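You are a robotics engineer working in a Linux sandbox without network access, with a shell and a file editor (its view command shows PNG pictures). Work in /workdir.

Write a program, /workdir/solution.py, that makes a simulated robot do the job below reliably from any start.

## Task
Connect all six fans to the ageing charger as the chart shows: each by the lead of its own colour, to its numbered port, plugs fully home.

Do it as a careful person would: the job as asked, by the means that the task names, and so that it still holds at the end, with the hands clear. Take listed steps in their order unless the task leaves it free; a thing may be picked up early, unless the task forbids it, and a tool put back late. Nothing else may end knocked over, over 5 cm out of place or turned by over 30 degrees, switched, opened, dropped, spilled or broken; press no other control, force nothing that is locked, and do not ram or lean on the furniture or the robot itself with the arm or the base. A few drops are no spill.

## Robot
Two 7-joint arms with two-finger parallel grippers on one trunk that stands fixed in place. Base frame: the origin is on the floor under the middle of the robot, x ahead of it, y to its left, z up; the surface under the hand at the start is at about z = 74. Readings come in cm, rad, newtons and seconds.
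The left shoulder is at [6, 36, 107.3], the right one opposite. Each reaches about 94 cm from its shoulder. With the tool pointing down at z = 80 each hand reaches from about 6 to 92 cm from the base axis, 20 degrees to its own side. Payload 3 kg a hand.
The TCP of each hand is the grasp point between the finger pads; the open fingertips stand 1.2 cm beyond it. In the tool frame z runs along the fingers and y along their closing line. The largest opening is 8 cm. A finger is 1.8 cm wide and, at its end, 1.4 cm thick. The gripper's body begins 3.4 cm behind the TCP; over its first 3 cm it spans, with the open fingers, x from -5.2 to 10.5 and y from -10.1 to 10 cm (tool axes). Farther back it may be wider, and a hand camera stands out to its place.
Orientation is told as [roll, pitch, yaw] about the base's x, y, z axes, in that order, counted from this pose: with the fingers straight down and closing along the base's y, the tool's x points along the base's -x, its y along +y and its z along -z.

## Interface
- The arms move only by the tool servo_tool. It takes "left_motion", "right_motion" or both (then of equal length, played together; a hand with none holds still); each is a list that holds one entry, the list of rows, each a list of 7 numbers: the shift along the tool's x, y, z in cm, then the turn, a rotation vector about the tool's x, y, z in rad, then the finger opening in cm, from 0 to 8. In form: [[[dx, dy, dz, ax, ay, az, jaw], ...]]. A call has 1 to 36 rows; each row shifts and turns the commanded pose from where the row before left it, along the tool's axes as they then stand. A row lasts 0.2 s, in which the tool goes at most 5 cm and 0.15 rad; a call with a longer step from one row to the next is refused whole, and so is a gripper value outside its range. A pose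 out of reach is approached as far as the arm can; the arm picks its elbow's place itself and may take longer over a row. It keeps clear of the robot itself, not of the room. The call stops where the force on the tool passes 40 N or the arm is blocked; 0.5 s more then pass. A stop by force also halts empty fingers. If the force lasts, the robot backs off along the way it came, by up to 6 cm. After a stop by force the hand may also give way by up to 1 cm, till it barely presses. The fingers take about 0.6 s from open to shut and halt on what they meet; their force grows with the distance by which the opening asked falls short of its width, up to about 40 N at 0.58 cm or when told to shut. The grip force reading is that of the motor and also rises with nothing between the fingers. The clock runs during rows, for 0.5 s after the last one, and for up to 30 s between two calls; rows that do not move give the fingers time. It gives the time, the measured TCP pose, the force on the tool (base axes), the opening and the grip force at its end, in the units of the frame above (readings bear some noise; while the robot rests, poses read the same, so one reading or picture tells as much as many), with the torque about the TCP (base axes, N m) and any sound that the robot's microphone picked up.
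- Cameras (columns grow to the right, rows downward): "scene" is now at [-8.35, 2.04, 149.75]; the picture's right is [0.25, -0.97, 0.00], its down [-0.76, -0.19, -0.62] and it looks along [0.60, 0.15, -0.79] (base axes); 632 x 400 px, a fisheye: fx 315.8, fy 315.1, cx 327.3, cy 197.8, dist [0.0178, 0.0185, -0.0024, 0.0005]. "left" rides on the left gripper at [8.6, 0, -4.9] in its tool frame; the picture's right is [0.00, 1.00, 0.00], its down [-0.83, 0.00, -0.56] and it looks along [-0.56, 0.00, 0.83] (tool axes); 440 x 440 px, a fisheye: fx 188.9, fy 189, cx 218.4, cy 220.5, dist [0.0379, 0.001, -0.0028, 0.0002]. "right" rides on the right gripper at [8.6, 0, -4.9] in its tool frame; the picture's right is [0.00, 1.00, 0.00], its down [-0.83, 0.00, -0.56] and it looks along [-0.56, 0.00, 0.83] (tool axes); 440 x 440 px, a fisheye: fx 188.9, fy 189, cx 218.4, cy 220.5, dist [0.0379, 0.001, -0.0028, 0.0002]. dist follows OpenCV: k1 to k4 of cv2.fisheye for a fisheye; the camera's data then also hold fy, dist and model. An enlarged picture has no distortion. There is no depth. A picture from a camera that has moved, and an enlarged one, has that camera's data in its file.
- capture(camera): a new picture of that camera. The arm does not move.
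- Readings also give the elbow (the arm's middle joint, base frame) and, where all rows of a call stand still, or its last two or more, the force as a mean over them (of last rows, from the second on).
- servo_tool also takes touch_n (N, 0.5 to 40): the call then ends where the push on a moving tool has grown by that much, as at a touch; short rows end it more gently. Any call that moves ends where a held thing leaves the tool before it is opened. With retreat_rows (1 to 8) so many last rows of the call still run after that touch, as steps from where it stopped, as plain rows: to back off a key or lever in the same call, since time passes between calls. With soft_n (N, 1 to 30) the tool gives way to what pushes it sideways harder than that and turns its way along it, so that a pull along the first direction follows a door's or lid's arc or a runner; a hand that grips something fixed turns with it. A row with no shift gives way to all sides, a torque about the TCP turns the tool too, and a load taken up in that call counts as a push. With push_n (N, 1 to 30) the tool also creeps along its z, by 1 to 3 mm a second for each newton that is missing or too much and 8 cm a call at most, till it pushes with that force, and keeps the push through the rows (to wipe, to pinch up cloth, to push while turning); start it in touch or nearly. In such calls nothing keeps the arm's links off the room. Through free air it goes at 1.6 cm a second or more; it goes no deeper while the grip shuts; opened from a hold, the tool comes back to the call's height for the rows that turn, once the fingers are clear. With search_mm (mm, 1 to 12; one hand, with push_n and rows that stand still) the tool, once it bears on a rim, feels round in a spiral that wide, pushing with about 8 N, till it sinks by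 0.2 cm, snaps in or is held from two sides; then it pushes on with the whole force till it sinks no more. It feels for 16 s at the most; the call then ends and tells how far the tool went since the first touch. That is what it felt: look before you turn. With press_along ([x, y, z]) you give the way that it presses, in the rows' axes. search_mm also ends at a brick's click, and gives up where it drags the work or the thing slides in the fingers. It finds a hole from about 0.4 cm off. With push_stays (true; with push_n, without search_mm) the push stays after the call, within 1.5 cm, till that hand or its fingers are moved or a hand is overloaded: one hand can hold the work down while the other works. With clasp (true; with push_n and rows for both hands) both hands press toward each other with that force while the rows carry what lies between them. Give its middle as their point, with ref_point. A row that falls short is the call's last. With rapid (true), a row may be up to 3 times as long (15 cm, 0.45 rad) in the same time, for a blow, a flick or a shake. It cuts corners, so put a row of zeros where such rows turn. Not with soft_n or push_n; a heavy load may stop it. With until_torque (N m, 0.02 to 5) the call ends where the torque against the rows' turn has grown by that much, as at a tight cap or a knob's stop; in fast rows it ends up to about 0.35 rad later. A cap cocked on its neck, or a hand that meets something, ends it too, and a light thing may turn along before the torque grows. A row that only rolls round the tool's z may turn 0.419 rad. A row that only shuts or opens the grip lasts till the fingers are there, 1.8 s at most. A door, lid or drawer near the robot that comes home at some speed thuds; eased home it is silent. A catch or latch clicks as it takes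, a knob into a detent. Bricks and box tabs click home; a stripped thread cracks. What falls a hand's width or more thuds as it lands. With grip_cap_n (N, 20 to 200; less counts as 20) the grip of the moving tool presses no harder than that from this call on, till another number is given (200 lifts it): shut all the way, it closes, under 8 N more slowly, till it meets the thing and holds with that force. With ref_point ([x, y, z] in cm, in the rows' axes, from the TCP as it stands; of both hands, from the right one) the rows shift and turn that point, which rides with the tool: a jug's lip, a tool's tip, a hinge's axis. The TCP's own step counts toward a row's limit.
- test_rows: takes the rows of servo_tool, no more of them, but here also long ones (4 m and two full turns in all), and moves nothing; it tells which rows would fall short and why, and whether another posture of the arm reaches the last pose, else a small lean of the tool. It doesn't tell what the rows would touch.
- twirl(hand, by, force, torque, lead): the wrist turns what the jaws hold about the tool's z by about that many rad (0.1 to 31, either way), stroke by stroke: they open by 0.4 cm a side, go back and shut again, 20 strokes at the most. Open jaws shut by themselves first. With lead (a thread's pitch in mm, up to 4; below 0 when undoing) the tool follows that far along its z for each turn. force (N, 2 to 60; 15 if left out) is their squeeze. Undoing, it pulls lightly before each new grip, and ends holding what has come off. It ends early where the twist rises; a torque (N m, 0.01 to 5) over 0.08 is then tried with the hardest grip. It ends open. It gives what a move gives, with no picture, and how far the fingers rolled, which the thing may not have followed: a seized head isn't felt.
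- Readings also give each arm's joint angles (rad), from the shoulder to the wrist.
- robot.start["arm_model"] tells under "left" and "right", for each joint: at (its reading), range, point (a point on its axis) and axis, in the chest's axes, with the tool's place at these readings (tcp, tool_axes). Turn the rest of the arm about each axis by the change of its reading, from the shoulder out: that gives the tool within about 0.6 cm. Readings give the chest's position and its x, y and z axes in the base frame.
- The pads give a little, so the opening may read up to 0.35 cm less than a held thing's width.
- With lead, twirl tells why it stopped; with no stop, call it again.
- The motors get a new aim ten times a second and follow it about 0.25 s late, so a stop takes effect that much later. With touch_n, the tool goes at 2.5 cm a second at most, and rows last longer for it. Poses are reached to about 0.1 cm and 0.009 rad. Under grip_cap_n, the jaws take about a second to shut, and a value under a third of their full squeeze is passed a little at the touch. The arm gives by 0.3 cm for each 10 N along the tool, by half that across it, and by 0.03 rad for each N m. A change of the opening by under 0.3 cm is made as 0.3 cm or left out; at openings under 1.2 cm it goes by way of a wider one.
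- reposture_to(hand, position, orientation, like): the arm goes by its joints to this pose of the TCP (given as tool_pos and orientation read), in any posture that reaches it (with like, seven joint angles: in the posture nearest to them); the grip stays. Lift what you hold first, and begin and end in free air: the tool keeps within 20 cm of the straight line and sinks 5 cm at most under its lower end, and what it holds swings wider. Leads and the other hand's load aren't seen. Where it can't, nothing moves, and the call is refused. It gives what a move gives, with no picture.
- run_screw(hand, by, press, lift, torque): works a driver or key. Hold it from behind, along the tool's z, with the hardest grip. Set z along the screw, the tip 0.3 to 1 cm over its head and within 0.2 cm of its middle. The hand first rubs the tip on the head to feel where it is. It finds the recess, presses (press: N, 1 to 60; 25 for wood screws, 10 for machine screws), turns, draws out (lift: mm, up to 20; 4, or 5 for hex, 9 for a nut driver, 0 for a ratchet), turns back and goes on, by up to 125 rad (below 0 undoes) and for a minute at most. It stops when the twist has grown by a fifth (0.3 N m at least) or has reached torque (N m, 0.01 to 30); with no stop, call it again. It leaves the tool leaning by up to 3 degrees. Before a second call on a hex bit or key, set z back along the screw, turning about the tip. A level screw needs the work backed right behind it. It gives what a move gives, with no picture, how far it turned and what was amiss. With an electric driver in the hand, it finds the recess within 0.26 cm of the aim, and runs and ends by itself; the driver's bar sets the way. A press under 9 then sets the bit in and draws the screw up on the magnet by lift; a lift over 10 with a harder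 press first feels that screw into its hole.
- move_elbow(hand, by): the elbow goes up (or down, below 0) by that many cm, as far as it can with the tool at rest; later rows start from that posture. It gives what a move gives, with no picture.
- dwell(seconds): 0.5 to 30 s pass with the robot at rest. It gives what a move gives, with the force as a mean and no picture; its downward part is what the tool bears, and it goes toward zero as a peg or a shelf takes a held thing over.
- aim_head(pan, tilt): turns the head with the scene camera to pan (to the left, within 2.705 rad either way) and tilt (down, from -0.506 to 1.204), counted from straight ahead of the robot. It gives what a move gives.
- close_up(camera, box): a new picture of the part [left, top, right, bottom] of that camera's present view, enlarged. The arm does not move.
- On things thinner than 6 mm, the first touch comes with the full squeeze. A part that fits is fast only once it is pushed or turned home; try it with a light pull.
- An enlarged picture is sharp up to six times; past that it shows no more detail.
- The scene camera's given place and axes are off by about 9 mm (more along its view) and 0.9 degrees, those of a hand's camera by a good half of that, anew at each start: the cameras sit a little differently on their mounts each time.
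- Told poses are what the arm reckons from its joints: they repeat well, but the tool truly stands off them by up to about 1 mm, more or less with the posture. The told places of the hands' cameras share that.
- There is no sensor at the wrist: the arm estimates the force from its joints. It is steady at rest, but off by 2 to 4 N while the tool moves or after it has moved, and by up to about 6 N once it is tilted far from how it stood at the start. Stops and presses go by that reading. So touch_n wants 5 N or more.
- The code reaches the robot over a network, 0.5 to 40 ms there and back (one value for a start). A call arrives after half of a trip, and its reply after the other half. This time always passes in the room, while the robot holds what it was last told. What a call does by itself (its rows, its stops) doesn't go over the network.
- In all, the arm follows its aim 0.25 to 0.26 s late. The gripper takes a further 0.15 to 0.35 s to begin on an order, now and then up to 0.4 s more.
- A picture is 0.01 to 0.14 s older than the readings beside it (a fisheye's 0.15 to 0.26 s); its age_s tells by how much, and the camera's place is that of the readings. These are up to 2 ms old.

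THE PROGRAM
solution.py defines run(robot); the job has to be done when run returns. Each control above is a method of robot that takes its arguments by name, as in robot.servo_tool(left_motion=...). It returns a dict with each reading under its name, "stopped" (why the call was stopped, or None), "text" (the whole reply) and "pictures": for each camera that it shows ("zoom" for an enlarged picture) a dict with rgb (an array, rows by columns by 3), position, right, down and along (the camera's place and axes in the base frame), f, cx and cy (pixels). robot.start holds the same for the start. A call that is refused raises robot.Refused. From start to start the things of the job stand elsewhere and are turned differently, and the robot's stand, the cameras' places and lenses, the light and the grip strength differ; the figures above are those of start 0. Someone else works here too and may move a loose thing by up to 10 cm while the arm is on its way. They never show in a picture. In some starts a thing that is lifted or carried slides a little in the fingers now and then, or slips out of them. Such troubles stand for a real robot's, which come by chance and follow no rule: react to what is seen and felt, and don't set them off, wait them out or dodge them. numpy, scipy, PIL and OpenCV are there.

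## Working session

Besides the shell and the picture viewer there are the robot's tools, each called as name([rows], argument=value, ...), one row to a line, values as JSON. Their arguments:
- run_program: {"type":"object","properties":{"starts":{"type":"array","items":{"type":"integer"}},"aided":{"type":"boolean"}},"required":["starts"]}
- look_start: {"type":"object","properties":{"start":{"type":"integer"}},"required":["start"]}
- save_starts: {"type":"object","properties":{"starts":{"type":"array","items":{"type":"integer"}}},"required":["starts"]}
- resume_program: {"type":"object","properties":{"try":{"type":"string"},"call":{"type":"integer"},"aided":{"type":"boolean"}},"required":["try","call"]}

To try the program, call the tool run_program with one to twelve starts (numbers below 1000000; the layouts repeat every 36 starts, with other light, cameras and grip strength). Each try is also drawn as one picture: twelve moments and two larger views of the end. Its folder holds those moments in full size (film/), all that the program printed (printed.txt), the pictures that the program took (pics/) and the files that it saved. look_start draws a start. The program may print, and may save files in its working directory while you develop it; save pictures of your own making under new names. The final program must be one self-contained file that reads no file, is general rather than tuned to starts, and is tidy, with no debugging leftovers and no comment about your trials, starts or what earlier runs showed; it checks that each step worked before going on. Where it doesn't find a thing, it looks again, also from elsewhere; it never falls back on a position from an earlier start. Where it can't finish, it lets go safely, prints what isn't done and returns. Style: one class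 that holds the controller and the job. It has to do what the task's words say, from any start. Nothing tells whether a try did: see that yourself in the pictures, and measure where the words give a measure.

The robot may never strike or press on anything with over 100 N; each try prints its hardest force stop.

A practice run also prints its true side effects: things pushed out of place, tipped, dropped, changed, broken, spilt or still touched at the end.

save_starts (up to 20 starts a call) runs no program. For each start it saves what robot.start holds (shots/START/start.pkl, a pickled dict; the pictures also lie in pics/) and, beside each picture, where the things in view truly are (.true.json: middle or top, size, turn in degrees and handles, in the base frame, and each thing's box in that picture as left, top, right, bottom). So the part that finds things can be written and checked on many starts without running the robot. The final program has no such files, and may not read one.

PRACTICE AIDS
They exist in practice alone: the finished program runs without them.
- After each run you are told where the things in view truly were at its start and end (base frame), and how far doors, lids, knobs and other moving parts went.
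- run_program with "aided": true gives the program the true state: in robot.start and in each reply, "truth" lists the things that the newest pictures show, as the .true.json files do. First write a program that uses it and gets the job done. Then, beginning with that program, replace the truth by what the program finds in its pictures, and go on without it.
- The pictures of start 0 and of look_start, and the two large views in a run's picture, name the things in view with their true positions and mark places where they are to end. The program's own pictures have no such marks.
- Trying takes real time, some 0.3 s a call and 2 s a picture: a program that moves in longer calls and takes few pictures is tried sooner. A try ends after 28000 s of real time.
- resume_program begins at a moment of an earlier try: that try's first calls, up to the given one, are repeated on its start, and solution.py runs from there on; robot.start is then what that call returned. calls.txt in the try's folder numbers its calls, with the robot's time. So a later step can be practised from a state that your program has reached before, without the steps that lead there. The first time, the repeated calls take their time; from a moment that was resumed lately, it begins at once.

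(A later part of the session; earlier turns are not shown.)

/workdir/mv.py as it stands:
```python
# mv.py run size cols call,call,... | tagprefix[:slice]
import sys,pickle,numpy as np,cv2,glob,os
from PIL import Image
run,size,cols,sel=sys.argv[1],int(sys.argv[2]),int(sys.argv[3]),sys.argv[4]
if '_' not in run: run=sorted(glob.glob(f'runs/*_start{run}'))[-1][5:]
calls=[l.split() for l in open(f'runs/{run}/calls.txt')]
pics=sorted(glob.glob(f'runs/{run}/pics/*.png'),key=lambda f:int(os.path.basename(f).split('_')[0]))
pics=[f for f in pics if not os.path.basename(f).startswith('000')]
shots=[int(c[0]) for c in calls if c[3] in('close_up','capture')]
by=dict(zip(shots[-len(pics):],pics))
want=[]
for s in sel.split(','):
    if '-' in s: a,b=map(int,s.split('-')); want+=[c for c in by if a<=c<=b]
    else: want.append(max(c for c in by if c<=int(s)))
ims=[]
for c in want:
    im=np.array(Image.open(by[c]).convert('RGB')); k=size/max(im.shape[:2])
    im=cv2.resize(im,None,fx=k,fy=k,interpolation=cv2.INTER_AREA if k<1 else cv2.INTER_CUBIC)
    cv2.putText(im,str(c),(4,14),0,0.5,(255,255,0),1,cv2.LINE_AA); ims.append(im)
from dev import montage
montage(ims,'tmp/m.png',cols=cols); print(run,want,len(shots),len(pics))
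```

resume_program(try="runs/070_start69", call=254)

```text
start 69: the program ran to its end; ended at 375 s after 31 calls; force stops 0; side effects: none; picture: runs/071_start69/film.png
truly, at the start (base frame, cm): blue charge lead middle [48.3, 28.9, 74.4]; blue wide plug middle [62.3, 28.2, 74.4], turned -84.0 degrees; blue narrow plug middle [61.7, 32.1, 74.4], turned -84.0 degrees; yellow charge lead middle [44.5, 26.2, 74.2]; yellow wide plug middle [55.2, 17.3, 74.4], turned -123.0 degrees; yellow narrow plug middle [57.3, 20.7, 74.4], turned -123.0 degrees; green charge lead middle [50.5, 16.3, 74.4]; green wide plug middle [62.9, 10.4, 74.4], turned -107.0 degrees; green narrow plug middle [64.0, 14.3, 74.4], turned -107.0 degrees; purple charge lead middle [50.6, 9.3, 74.2]; purple wide plug middle [63.7, 4.6, 74.4], turned -118.0 degrees; purple narrow plug middle [61.8, 1.1, 74.4], turned -118.0 degrees; white charge lead middle [42.3, -10.8, 74.2]; white wide plug middle [56.2, -9.6, 74.4], turned -94.0 degrees; white narrow plug middle [55.9, -13.6, 74.4], turned -94.0 degrees; pink charge lead middle [50.3, -26.3, 74.2]
truly, at the end (base frame, cm): blue charge lead middle [49.1, 24.8, 74.5]; blue wide plug middle [62.4, 28.1, 74.4], turned -77.0 degrees; blue narrow plug middle [61.3, 31.2, 74.4], turned -56.0 degrees; yellow charge lead middle [49.6, 24.0, 75.0]; yellow wide plug middle [56.1, 16.5, 74.4], turned -106.0 degrees; yellow narrow plug middle [66.9, 23.5, 79.0], turned -90.0 degrees; green charge lead middle [50.5, 16.1, 74.5]; green wide plug middle [63.0, 11.2, 74.4], turned -86.0 degrees; green narrow plug middle [64.2, 20.2, 74.4], turned -75.0 degrees; purple charge lead middle [54.7, -6.8, 75.9]; purple wide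 plug middle [66.7, -5.6, 78.0], turned -86.0 degrees; purple narrow plug middle [66.9, -12.5, 79.0], turned -91.0 degrees; white charge lead middle [54.6, -8.2, 76.0]; white wide plug middle [66.8, 3.5, 78.0], turned -90.0 degrees; white narrow plug middle [66.9, -19.5, 79.0], turned -90.0 degrees; pink charge lead middle [54.8, -15.4, 76.1]
```

```bash
cd /workdir && cut -c1-260 runs/071_start69/notes.txt; python3 mv.py 071_start69 600 3 263-290
```

```text
332 #255 call servo_tool [62.47 18.46 85.11] [ 0.7  1.4 -2. ] [-0.33, 0.13, -0.04] 1.8 0.1 None
332 #256 home in True [-12.945  15.354   0.5  ]
334 #257 call servo_tool [62.47 18.45 85.11] [ 0.5  1.5 -1.7] [-0.32, 0.12, -0.04] 1.8 0.1 None
337 #259 call servo_tool [61.69 28.   85.09] [ 0.5  2.4 -1.9] [-0.3, 0.1, -0.02] 1.8 0.0 None
339 #261 call servo_tool [53.27 15.64 85.08] [ 0.2  2.  -1. ] [-0.26, 0.12, -0.04] 1.8 0.0 None
339 #262 inspect ('yellow', 'wide') left 0.887 [-12.848  15.365   0.419] [ 0.032  0.008 -0.576]
339 #262 grip (np.float64(2.94), -1.8, np.float64(0.13), np.float64(2.42), np.True_, array([-0.032,  0.   ,  0.   ]))
339 #262 entry None
343 #263 call servo_tool [53.64 18.39 81.74] [-0.1  2.7 -0.5] [-0.35, 0.0, -0.09] 2.38 0.0 None
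345 #264 call servo_tool [53.68 18.39 76.23] [-0.2  0.   0. ] [-0.07, 0.05, -0.01] 2.38 0.0 None
347 #265 call servo_tool [53.68 18.41 75.37] [-0.2  1.7  0.1] [-0.28, -0.03, 0.08] 2.38 0.0 None
347 #265 down [-0.065 -0.04   0.013] [0.021 0.086 0.043]
348 #266 call servo_tool [53.68 18.41 75.37] [0.2 1.8 0.2] [-0.3, 0.0, 0.07] 1.54 29.2 None
348 #267 took 1.54 [ 1.778  0.002 -0.939]
348 #267 unhook 0.0
350 #268 call servo_tool [53.6  18.34 81.93] [-0.5  1.6 -2.1] [-0.33, -0.12, -0.01] 1.54 28.9 None
352 #269 call servo_tool [61.87  0.51 81.95] [-0.1  1.6  0. ] [-0.2, -0.01, -0.01] 1.51 28.8 None
354 #270 call servo_tool [61.93  0.59 78.91] [1.7 1.8 0.4] [-0.19, 0.17, 0.09] 1.51 28.8 None
354 #271 held 1.0 1.51 [ 1.946 -0.118 -0.866] [-0.002 -0.038 -0.109] prior [ 1.778  0.002 -0.939] [-0.     0.001  0.002]
354 #271 mouth [ 0.   -0.01 -0.03]
355 #272 call servo_tool [63.39  0.45 78.97] [ 0.4  1.6 -0.6] [-0.22, 0.18, -0.02] 1.51 28.7 None
357 #273 call servo_tool [63.7   0.34 78.93] [-5.2  0.7  0.1] [-0.18, 0.14, 0.01] 0.43 29.2 None
357 #273 step -0.9 [-1.055  0.051 -0.098] -0.001 [-5.2  0.7  0.1] False
358 #274 call servo_tool [63.76  0.36 78.88] [-8.4  1.3 -0.1] [-0.22, 0.22, 0.03] 0.43 28.8 None
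358 #274 step -0.65 [-0.991  0.064 -0.146] 0.002 [-8.4  1.3 -0.1] False
359 #275 call servo_tool [63.77  0.35 78.87] [-13.6   0.4  -0.6] [-0.21, 0.21, 0.04] 0.43 29.0 None
359 #275 step -0.4 [-0.982  0.053 -0.155] 0.007 [-13.6   0.4  -0.6] False
359 #275 push [np.float64(-0.9868919893059986), np.float64(13.599938584873598)] [-0.982  0.053 -0.155] [-13.6   0.4  -0.6] None
360 #276 call servo_tool [63.75  0.38 78.89] [-3.6 -0.3 -0.7] [-0.13, 0.2, 0.0] 0.43 29.5 None
362 #277 call servo_tool [62.36  0.48 79.02] [-0.1  2.6 -1.2] [-0.33, 0.09, 0.09] 0.43 28.5 None
363 #278 call servo_tool [61.77  0.51 78.99] [1.5 1.6 0.5] [-0.21, 0.26, 0.0] 0.43 28.8 None
363 #278 lay [-14.352  16.341   1.401] -0.576
368 #279 call servo_tool [53.64 18.37 77.94] [-1.5  1.4 -0.2] [-0.34, -0.09, -0.11] 0.41 28.7 None
370 #280 call servo_tool [53.58 18.44 75.85] [0.3 0.8 0.8] [-0.28, 0.14, -0.01] 0.41 28.8 None
372 #281 call servo_tool [53.59 18.45 75.84] [0.5 2.8 0.9] [-0.46, 0.18, -0.02] 4.49 0.1 None
373 #282 call servo_tool [53.58 18.45 75.83] [0.6 2.5 0.9] [-0.44, 0.18, -0.03] 4.99 0.1 None
374 #283 call servo_tool [53.58 18.45 75.84] [0.6 2.8 0.7] [-0.48, 0.18, -0.03] 5.39 0.0 None
375 #284 call servo_tool [53.59 18.44 84.51] [ 1.6  2.7 -0.2] [-0.44, 0.12, -0.02] 5.39 0.1 None
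375 #285 pads [0. 0.]
071_start69 [267, 271, 285] 71 8
```

View /workdir/tmp/m.png

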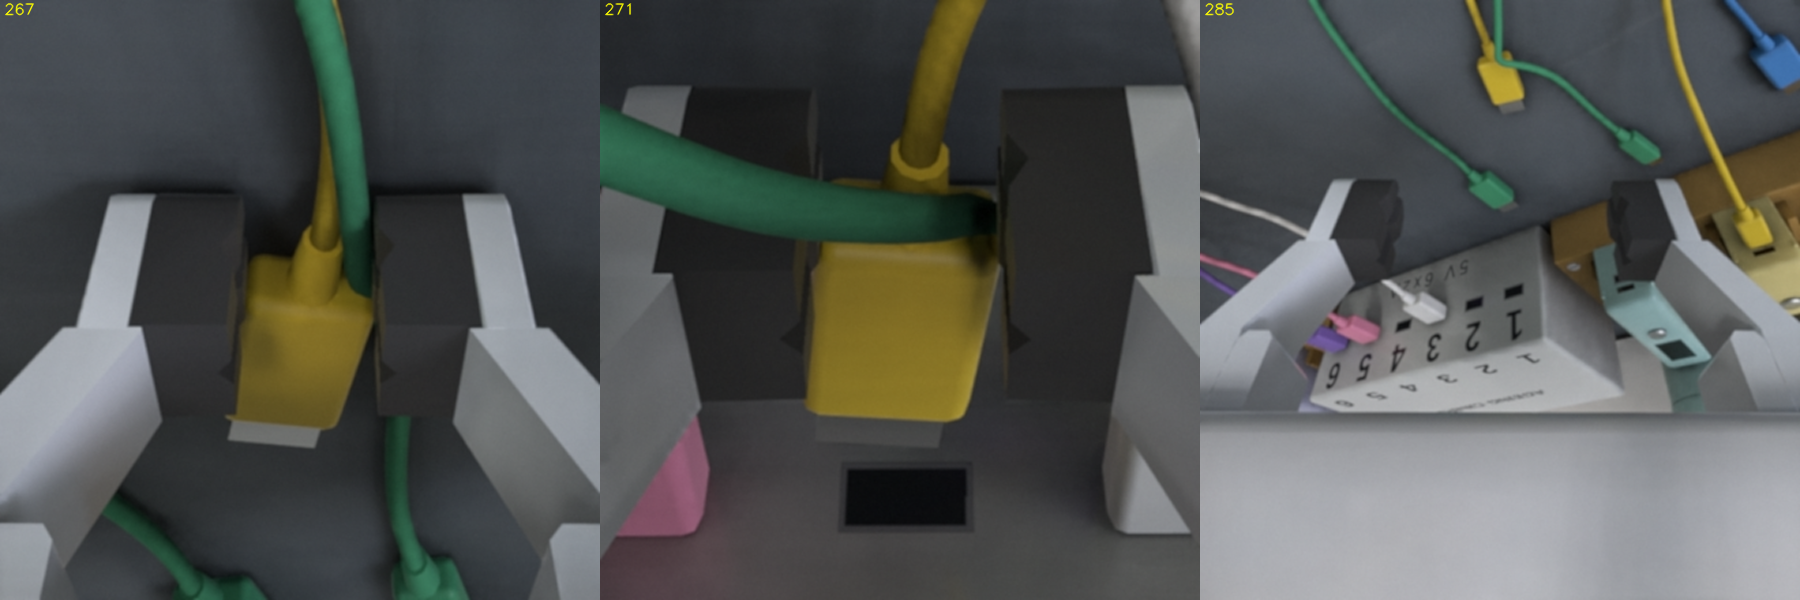

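```bash
cd /workdir && cat > tmp/grips.py <<'EOF'
import glob,re,sys,collections
rows=[]
for d in sorted(glob.glob('runs/0*_start*')):
    n=int(d[5:8])
    if n not in (37,38,42,44,45,61,68,70) and n<72: continue
    try: t=open(d+'/notes.txt').read()
    except: continue
    for part in t.split('=====')[1:]:
        gs=re.findall(r"#(\d+) grip \(np.float64\(([\d.]+)\), ([-\d.]+), np.float64\(([-\d.]+)\), np.float64\(([\d.]+)\), (np.True_|False|np.False_|True), array\(\[(.*?)\]",part)
        if not gs: continue
        c,cost,along,tip,op,direct,ang=gs[-1]
        took=re.search(r"took ([\d.]+)",part)
        first=part.split(' seat ')[0]
        ok='snap' in first or ('push' in first and ' lay ' not in first)
        rows.append((float(cost),d[5:],c,part.split(')')[0][2:],float(along),float(tip),'True' in direct,took and float(took.group(1)),ok,'LIMIT' in part,ang))
print(len(rows))
import numpy as np
for direct in (True,False):
    for lo,hi in ((0,.3),(.3,1),(1,2),(2,2.5),(2.5,3),(3,4),(4,5),(5,7),(7,99)):
        s=[r for r in rows if r[6]==direct and lo<=r[0]<hi]
        if s: print(direct,lo,hi,len(s),'no take',sum(r[7] is None for r in s),'seated',sum(r[8] for r in s),'limit',sum(r[9] for r in s))
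for r in sorted(rows):
    if (r[6] and r[0]>1.5) or r[9]: print(r)
EOF
python3 tmp/grips.py
```

```text
1339
True 0 0.3 869 no take 6 seated 850 limit 0
True 0.3 1 110 no take 0 seated 106 limit 0
True 1 2 33 no take 1 seated 26 limit 0
True 2 2.5 8 no take 0 seated 6 limit 0
True 2.5 3 9 no take 0 seated 7 limit 2
True 3 4 3 no take 1 seated 2 limit 0
True 4 5 6 no take 4 seated 1 limit 1
True 5 7 1 no take 1 seated 0 limit 0
False 2 2.5 122 no take 6 seated 0 limit 1
False 2.5 3 57 no take 4 seated 0 limit 0
False 3 4 57 no take 4 seated 0 limit 0
False 4 5 51 no take 19 seated 0 limit 0
False 5 7 9 no take 4 seated 0 limit 0
False 7 99 4 no take 2 seated 0 limit 0
(1.56, '045_start366', '229', "'white', 'wide'", -1.8, 0.3, True, 1.5, True, False, ' 0.038, -0.   , -0.   ')
(1.62, '038_start42', '229', "'white', 'wide'", -1.8, 0.27, True, 1.48, True, False, ' 0.056, -0.05 , -0.003')
(1.67, '045_start378', '119', "'pink', 'wide'", -1.8, 0.13, True, 1.5, True, False, '-0.03,  0.  , -0.  ')
(1.73, '038_start72', '236', "'pink', 'wide'", -1.8, 0.37, True, 1.48, True, False, '0.009, 0.   , 0.   ')
(1.75, '070_start70', '359', "'purple', 'wide'", -1.4, 1.36, True, 1.51, True, False, '-0.526,  0.005,  0.322')
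(1.76, '037_start43', '276', "'white', 'wide'", -1.8, 0.13, True, 1.49, True, False, ' 0.01,  0.  , -0.  ')
(1.76, '044_start18', '119', "'pink', 'wide'", -1.8, 0.13, True, 1.49, True, False, '-0.008,  0.   ,  0.   ')
(1.78, '061_start406', '146', "'white', 'narrow'", -1.2, 0.4, True, 1.1, False, False, ' 0.057,  0.   , -0.   ')
(1.86, '037_start43', '64', "'white', 'narrow'", -1.2, 0.42, True, None, False, False, '-0.032, -0.046,  0.001')
(1.9, '037_start38', '86', "'white', 'narrow'", -1.55, 0.13, True, 1.1, True, False, ' 0.034,  0.   , -0.   ')
(1.9, '061_start442', '851', "'purple', 'narrow'", -1.55, 1.0, True, 0.61, False, False, ' 0.103,  0.   , -0.   ')
(1.97, '038_start82', '788', "'purple', 'narrow'", -0.1, 0.39, True, 1.26, False, False, ' 0.512,  0.   , -0.   ')
(1.97, '061_start442', '882', "'purple', 'narrow'", -0.1, 0.67, True, 0.61, False, False, ' 0.077,  0.   , -0.   ')
(2.01, '042_start154', '491', "'pink', 'wide'", -0.5, 0.89, False, None, False, True, ' 0.572, -0.371, -0.23 ')
(2.04, '045_start379', '87', "'blue', 'narrow'", -1.2, 0.43, True, 1.08, True, False, '-0.069,  0.   ,  0.   ')
(2.07, '044_start21', '202', "'pink', 'wide'", -1.8, 0.14, True, 1.46, True, False, '-0.001,  0.   ,  0.   ')
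(2.16, '042_start125', '304', "'blue', 'narrow'", -1.55, 0.12, True, 1.09, True, False, ' 0.023,  0.   , -0.   ')
(2.2, '044_start23', '102', "'green', 'narrow'", -1.55, 0.12, True, 1.1, False, False, ' 0.017, -0.005,  0.3  ')
(2.2, '045_start383', '256', "'green', 'narrow'", -1.55, 0.12, True, 1.11, False, False, '-0.103,  0.032,  0.298')
(2.25, '061_start413', '151', "'blue', 'wide'", -1.8, 0.13, True, 1.49, True, False, '-0.025,  0.   , -0.   ')
(2.27, '061_start407', '206', "'blue', 'wide'", -1.8, 0.13, True, 1.48, True, False, '-0.029,  0.   ,  0.   ')
(2.33, '061_start449', '151', "'blue', 'wide'", -1.8, 0.13, True, 1.48, True, False, ' 0.003,  0.   , -0.   ')
(2.51, '068_start521', '151', "'blue', 'wide'", -1.8, 0.13, True, 1.49, True, False, '-0.034,  0.   ,  0.   ')
(2.6, '045_start377', '283', "'purple', 'narrow'", -0.1, 0.7, True, 0.25, False, True, '-0.419, -0.077,  0.197')
(2.64, '042_start125', '405', "'purple', 'wide'", -1.4, 0.43, True, 1.48, True, False, ' 0.009,  0.002, -0.3  ')
(2.68, '042_start181', '208', "'white', 'wide'", -1.8, 0.13, True, 1.47, True, False, '-0.071,  0.   ,  0.   ')
(2.68, '045_start373', '257', "'yellow', 'wide'", -1.8, 0.13, True, 1.5, True, False, '-0.034,  0.   , -0.   ')
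(2.71, '068_start515', '206', "'blue', 'wide'", -1.8, 0.13, True, 1.47, True, False, '-0.032,  0.   , -0.   ')
(2.76, '045_start377', '148', "'blue', 'wide'", -1.8, 0.13, True, 1.51, True, False, '-0.046,  0.   , -0.   ')
(2.76, '070_start105', '291', "'yellow', 'wide'", -1.8, 0.13, True, 1.51, True, False, ' 0.056,  0.   , -0.   ')
(2.85, '070_start69', '262', "'yellow', 'wide'", -1.8, 0.13, True, 1.54, False, True, ' 0.005,  0.   , -0.   ')
(3.13, '045_start377', '358', "'purple', 'wide'", -1.1, 0.84, True, 1.51, True, False, ' 0.022,  0.   , -0.   ')
(3.26, '044_start19', '97', "'blue', 'narrow'", -0.1, 0.43, True, 1.08, True, False, ' 0.109,  0.   , -0.   ')
(3.6, '068_start521', '264', "'purple', 'narrow'", -0.1, 0.42, True, None, False, False, ' 0.034, -0.043, -0.001')
(4.05, '068_start523', '194', "'blue', 'wide'", -1.8, 0.13, True, 0.4, False, True, '0.031, 0.   , 0.   ')
(4.12, '061_start413', '264', "'purple', 'narrow'", -0.4, 0.42, True, None, False, False, ' 0.008, -0.   ,  0.   ')
(4.21, '061_start451', '119', "'blue', 'wide'", -0.7, 0.12, True, 1.48, True, False, ' 0.002,  0.   , -0.   ')
(4.76, '068_start557', '228', "'purple', 'narrow'", -0.4, 0.43, True, None, False, False, '-0.001,  0.   ,  0.   ')
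(4.83, '038_start53', '224', "'purple', 'narrow'", -0.4, 0.42, True, None, False, False, '-0.105,  0.   ,  0.   ')
(4.83, '042_start125', '224', "'purple', 'narrow'", -0.4, 0.43, True, None, False, False, '-0.039,  0.   , -0.   ')
(6.2, '042_start125', '266', "'purple', 'narrow'", -1.55, 0.13, True, None, False, False, '-0.04,  0.  ,  0.  ')
```

```bash
cd /workdir && sed -n '/#291 grip/,/#368 inspect/p' runs/070_start105/notes.txt | grep -v " step \| seat " | cut -c1-200; python3 mv.py 070_start105 480 4 296-337,362-368
```

```text
369 #291 grip (np.float64(2.76), -1.8, np.float64(0.13), np.float64(2.44), np.True_, array([ 0.056,  0.   , -0.   ]))
369 #291 entry None
376 #294 down [ 0.019  0.045 -0.056] [-0.007  0.071 -0.064]
377 #295 took 1.51 [ 1.81   0.004 -0.806]
377 #295 unhook -0.0
383 #299 held 0.919 1.51 [ 1.905 -0.108 -0.793] [ 0.    -0.016 -0.072] prior [ 1.81   0.004 -0.806] [-0.    -0.003  0.004]
383 #299 mouth [-0.   -0.01  0.04]
392 #307 push [np.float64(-0.4117169794839705), np.float64(21.80519965253089)] [ 0.041  0.013 -0.08 ] [-17.1   2.6   0.7] snap
397 #312 pads [0. 0.]
397 #312 ===== ('green', 'narrow') 126.6 139.7
400 #314 home in True [-1.828  7.881  0.5  ]
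402 #316 home in True [-1.828  8.181  0.5  ]
408 #322 inspect ('green', 'narrow') left 1.0 [-1.918  8.184  1.149] [-0.952  0.409  1.285]
408 #322 topple -1.0 -0.336 [(False, True), (False, True)]
408 #322 grip (np.float64(4.13), -5.0, np.float64(3.48), np.float64(1.4), False, array([ 0.972, -0.336, -0.268]))
412 #324 anchor [-9.5  -4.75] 18.0 True
412 #324 entry [1. 1.]
424 #331 stopped stopped in row 2 ( touch 7
424 #331 down [ 0.261 -0.27   0.094] [0.228 0.22  0.436]
429 #336 pads [0.142 0.   ]
434 #339 pads [0.021 0.   ]
440 #342 pads [0.002 0.   ]
464 #359 ===== ('green', 'narrow') 139.79 128.9
471 #362 home in True [-1.618  7.184  0.5  ]
477 #368 inspect ('green', 'narrow') left 0.995 [-1.83   7.163  1.186] [-1.028  0.468  1.178]
070_start105 [299, 312, 314, 316, 318, 320, 322, 324, 336, 362, 364, 366, 368] 281 281
```

View /workdir/tmp/m.png

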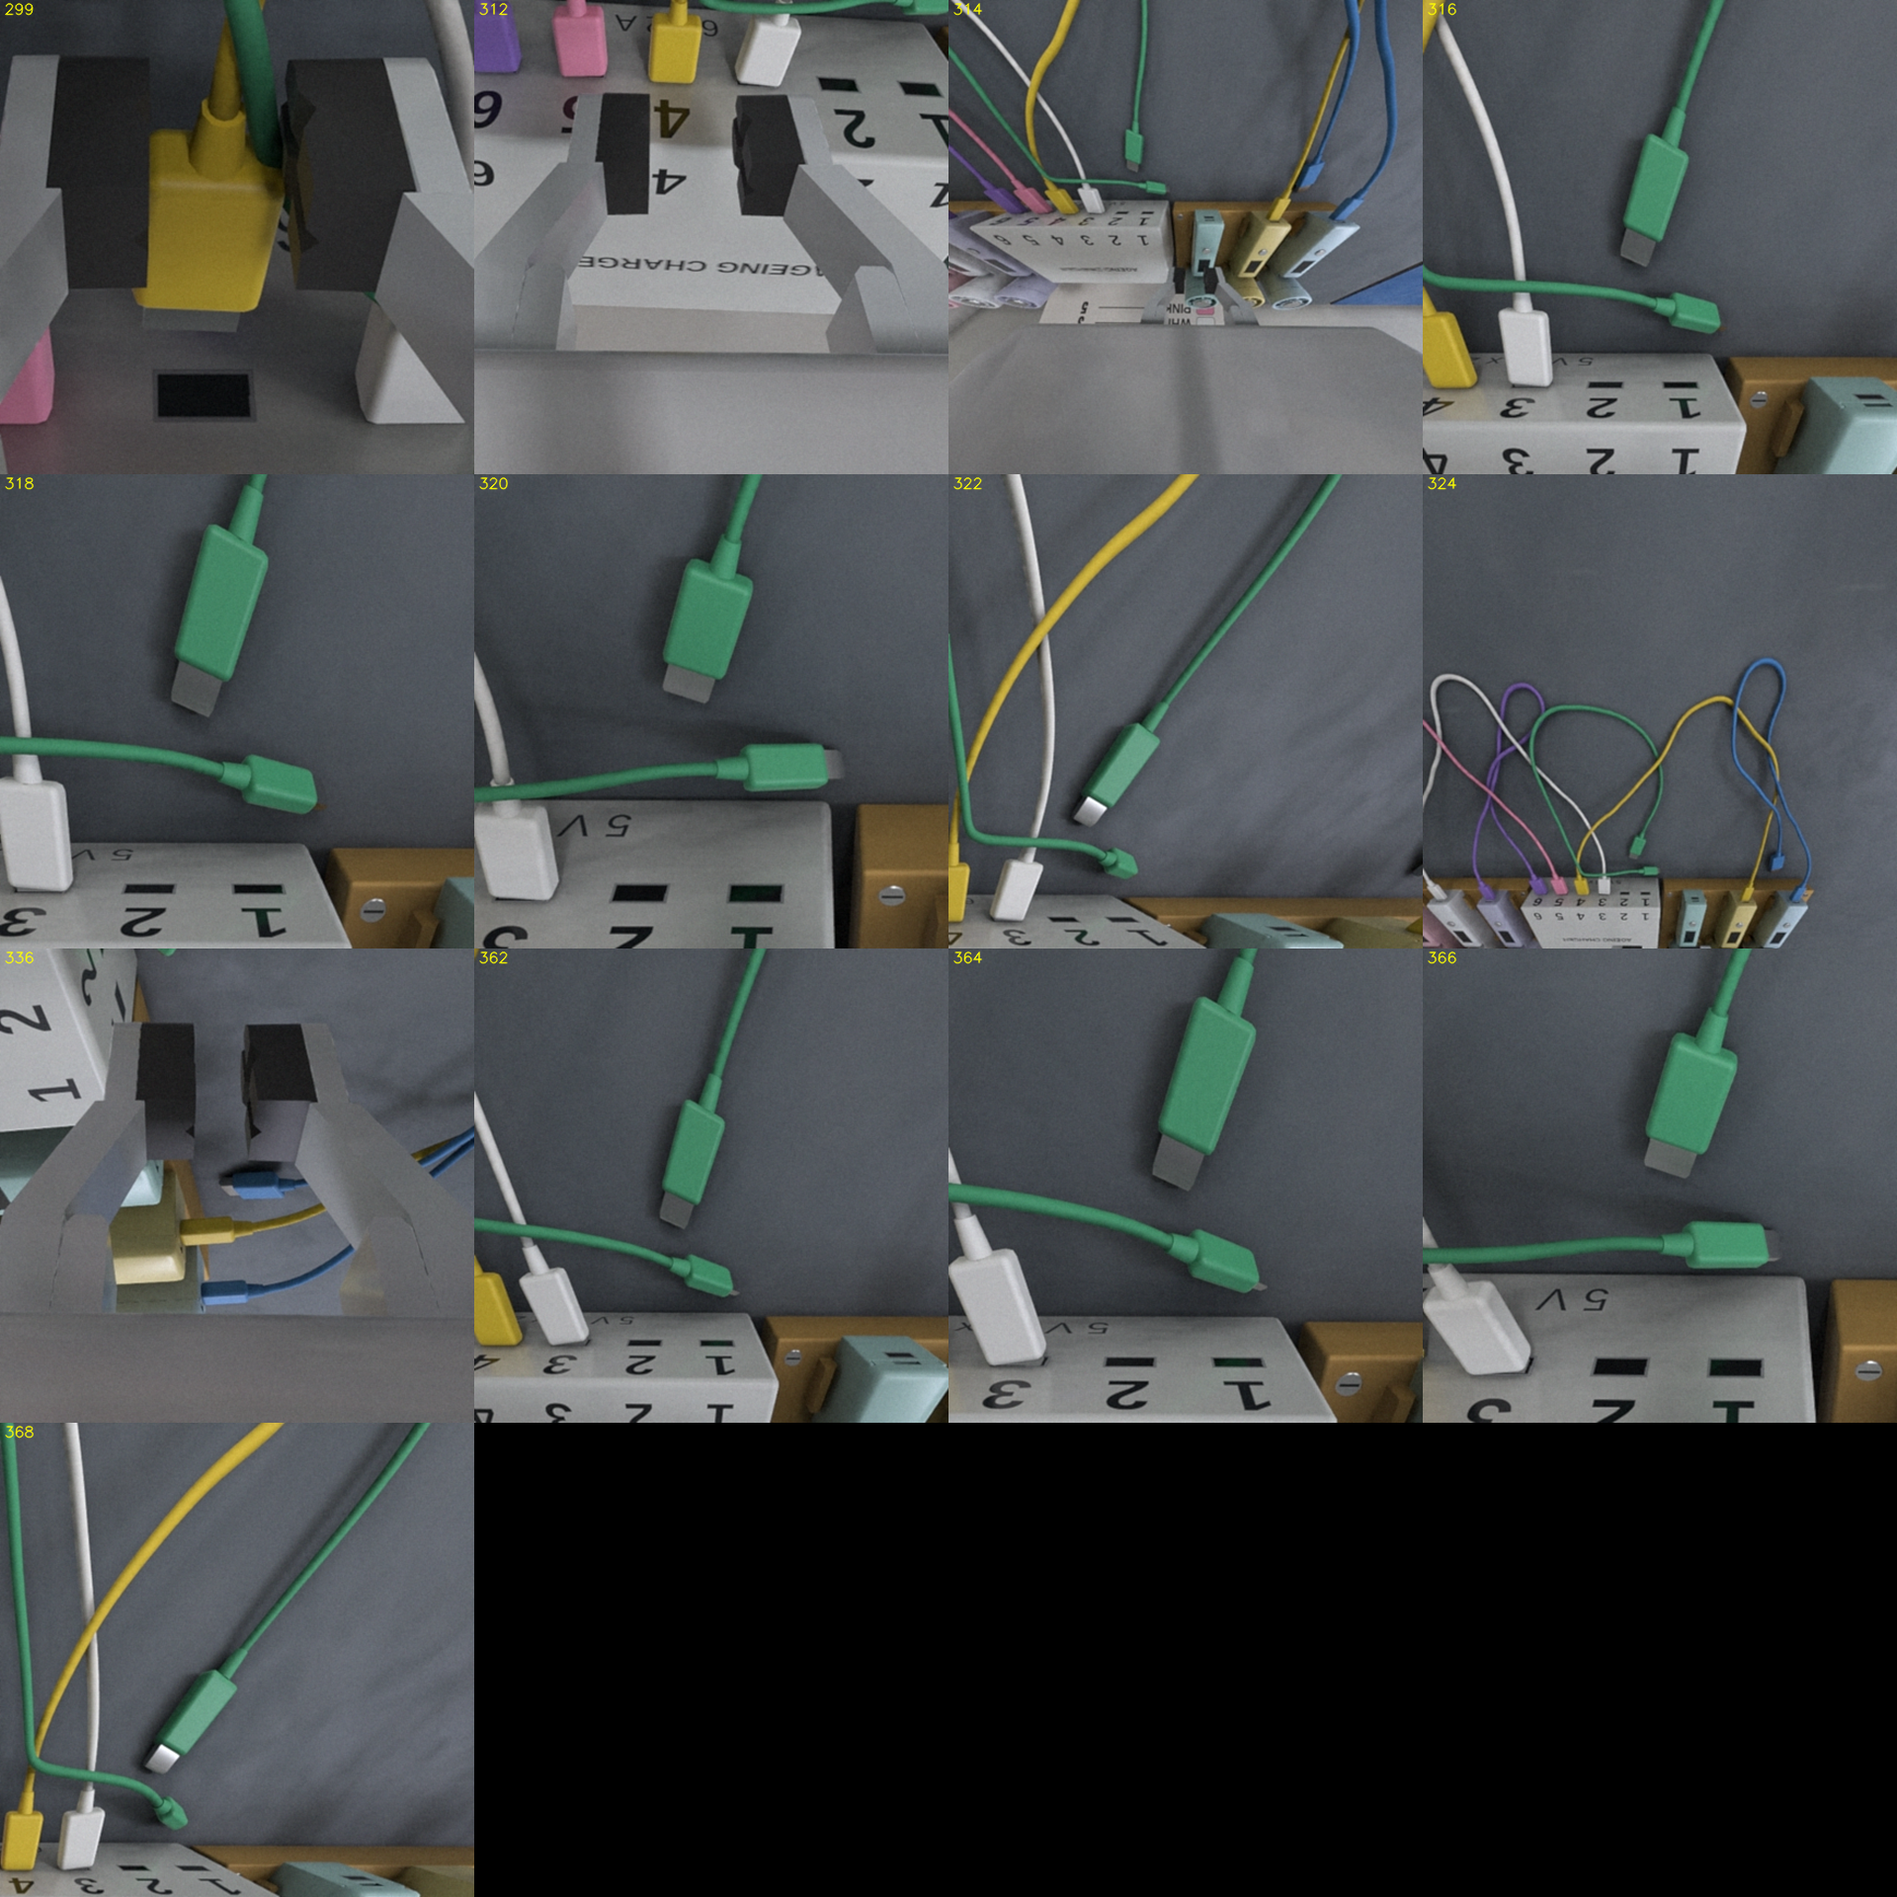

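```bash
cd /workdir && cat >> tmp/grips.py <<'EOF'
print('cable holds')
for r in sorted(rows,key=lambda r:r[5]):
    if r[4]<-2 and (r[7] is None or r[5]>0.5): print(r)
print(sum(r[4]<-2 for r in rows))
print('streaks')
by=collections.defaultdict(list)
for r in sorted(rows,key=lambda r:(r[1],int(r[2]))): by[r[1],r[3]].append('S' if r[8] else 'x' if r[7] is None else 'd' if r[6] else 'L')
for k,v in by.items():
    if len(v)>3: print(k,''.join(v))
EOF
python3 tmp/grips.py | sed -n '/cable holds/,$p'
```

```text
cable holds
(4.45, '037_start46', '280', "'green', 'wide'", -3.0, 0.05, False, None, False, False, ' 0.027,  0.004, -0.845')
(4.1, '038_start52', '256', "'yellow', 'wide'", -3.0, 0.05, False, None, False, False, '-0.005, -0.02 , -0.646')
(4.99, '038_start53', '244', "'purple', 'narrow'", -7.0, 0.05, False, None, False, False, ' 0.046, -0.017,  0.238')
(3.69, '038_start82', '257', "'pink', 'wide'", -4.0, 0.05, False, None, False, False, ' 0.029,  0.001, -0.06 ')
(4.99, '042_start125', '244', "'purple', 'narrow'", -7.0, 0.05, False, None, False, False, '-0.033,  0.001,  0.282')
(6.8, '042_start125', '285', "'purple', 'narrow'", -4.0, 0.05, False, None, False, False, '-0.046, -0.005, -0.007')
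(4.45, '042_start154', '281', "'green', 'wide'", -3.0, 0.05, False, None, False, False, '-0.007, -0.031, -0.885')
(4.45, '045_start379', '363', "'yellow', 'wide'", -3.0, 0.05, False, None, False, False, '-0.008, -0.021, -0.824')
(4.99, '061_start413', '283', "'purple', 'narrow'", -7.0, 0.05, False, None, False, False, '-0.06 ,  0.006,  0.189')
(4.45, '061_start478', '283', "'green', 'wide'", -3.0, 0.05, False, None, False, False, ' 0.026,  0.006, -0.846')
(3.69, '061_start478', '430', "'pink', 'wide'", -4.0, 0.05, False, None, False, False, '-0.007, -0.009, -0.084')
(4.45, '068_start514', '283', "'green', 'wide'", -3.0, 0.05, False, None, False, False, '-0.016, -0.038, -0.892')
(3.68, '068_start523', '100', "'green', 'wide'", -3.0, 0.05, False, None, False, False, ' 0.014, -0.004, -0.277')
(4.13, '068_start523', '118', "'green', 'wide'", -5.0, 0.05, False, None, False, False, '-0.001, -0.006,  0.16 ')
(4.45, '068_start586', '285', "'green', 'wide'", -3.0, 0.05, False, None, False, False, '-0.023, -0.052, -0.892')
(4.45, '068_start622', '287', "'green', 'wide'", -3.0, 0.05, False, None, False, False, ' 0.021,  0.01 , -0.886')
(4.45, '068_start658', '285', "'green', 'wide'", -3.0, 0.05, False, None, False, False, ' 0.011,  0.   , -0.843')
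(3.68, '037_start41', '506', "'pink', 'wide'", -3.0, 0.49, False, None, False, False, ' 0.017, -0.136, -0.312')
(3.43, '045_start370', '185', "'pink', 'narrow'", -3.0, 0.61, False, 0.24, False, False, '-1.328, -0.065,  0.078')
(3.47, '070_start105', '559', "'blue', 'wide'", -3.0, 0.78, False, 0.14, False, False, ' 0.004, -0.189, -0.148')
(4.98, '045_start379', '846', "'yellow', 'wide'", -6.0, 0.83, False, 0.16, False, False, ' 0.005, -0.072, -0.434')
(3.47, '070_start69', '472', "'blue', 'wide'", -3.0, 1.1, False, 0.2, False, False, ' 0.026, -0.244, -0.175')
(5.41, '045_start379', '686', "'yellow', 'wide'", -7.0, 1.43, False, 0.24, False, False, ' 0.122, -0.075, -0.943')
(5.23, '061_start478', '364', "'green', 'wide'", -4.0, 1.64, False, None, False, False, ' 0.067, -0.556, -1.296')
(4.98, '061_start478', '341', "'green', 'wide'", -6.0, 2.13, False, None, False, False, '-0.002, -0.589, -1.197')
(8.55, '070_start105', '530', "'green', 'narrow'", -4.0, 2.27, False, None, False, False, ' 1.038,  0.601, -0.611')
(4.98, '068_start658', '384', "'green', 'wide'", -6.0, 2.28, False, None, False, False, ' 0.025, -0.064,  1.283')
(3.26, '042_start154', '540', "'pink', 'wide'", -3.0, 2.46, False, 0.31, False, False, ' 0.464, -0.463, -0.056')
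(10.52, '070_start105', '697', "'green', 'narrow'", -7.0, 2.88, False, 0.2, False, False, ' 0.925,  0.216, -0.404')
(4.36, '070_start105', '368', "'green', 'narrow'", -4.0, 3.14, False, None, False, False, ' 1.071, -0.276, -0.385')
(8.44, '070_start105', '454', "'green', 'narrow'", -6.0, 3.22, False, None, False, False, ' 1.076, -0.231, -0.269')
(6.33, '070_start105', '644', "'green', 'narrow'", -7.0, 3.23, False, None, False, False, ' 1.113, -0.488, -0.025')
(4.13, '070_start105', '322', "'green', 'narrow'", -5.0, 3.48, False, None, False, False, ' 0.972, -0.336, -0.268')
(5.23, '070_start105', '411', "'green', 'narrow'", -6.0, 3.49, False, None, False, False, ' 1.161, -0.383, -0.216')
(4.1, '045_start379', '958', "'yellow', 'wide'", -3.0, 3.5, False, None, False, False, '-0.687, -0.93 ,  0.033')
95
streaks
('037_start41', "'pink', 'wide'") SxLxLS
('037_start46', "'green', 'wide'") xLLS
('037_start46', "'pink', 'wide'") dLLS
('038_start53', "'purple', 'narrow'") xxLS
('038_start82', "'purple', 'narrow'") dLLLddLLS
('038_start82', "'green', 'wide'") LxLdLS
('042_start123', "'blue', 'wide'") LLLS
('042_start125', "'purple', 'narrow'") xxxxLS
('042_start154', "'pink', 'narrow'") SLxxLLLLLS
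('042_start154', "'green', 'wide'") xLLLxLLLLLS
('042_start154', "'pink', 'wide'") LxxLS
('045_start370', "'pink', 'narrow'") LLLLLLLLLLLLLL
('045_start377', "'purple', 'narrow'") LdLS
('045_start379', "'green', 'narrow'") LSdLLLLLLLLLLLL
('045_start379', "'yellow', 'wide'") xLxLxLxxLLS
('045_start379', "'pink', 'wide'") LLLLLLLLLLLLLLL
('061_start406', "'white', 'wide'") LdLS
('061_start413', "'purple', 'narrow'") xxLS
('061_start442', "'purple', 'narrow'") dLLxLLLLddd
('061_start478', "'green', 'wide'") xLxxLS
('068_start514', "'green', 'wide'") xLLS
('068_start523', "'green', 'wide'") xxLLS
('068_start550', "'green', 'wide'") LLdLS
('068_start550', "'pink', 'wide'") dLLS
('068_start586', "'green', 'wide'") xLLLLdLLS
('068_start586', "'pink', 'wide'") LdLS
('068_start622', "'green', 'wide'") xLLLLdLLS
('068_start658', "'green', 'wide'") xLxxLLS
('070_start105', "'green', 'narrow'") xxxxxxLxLd
```

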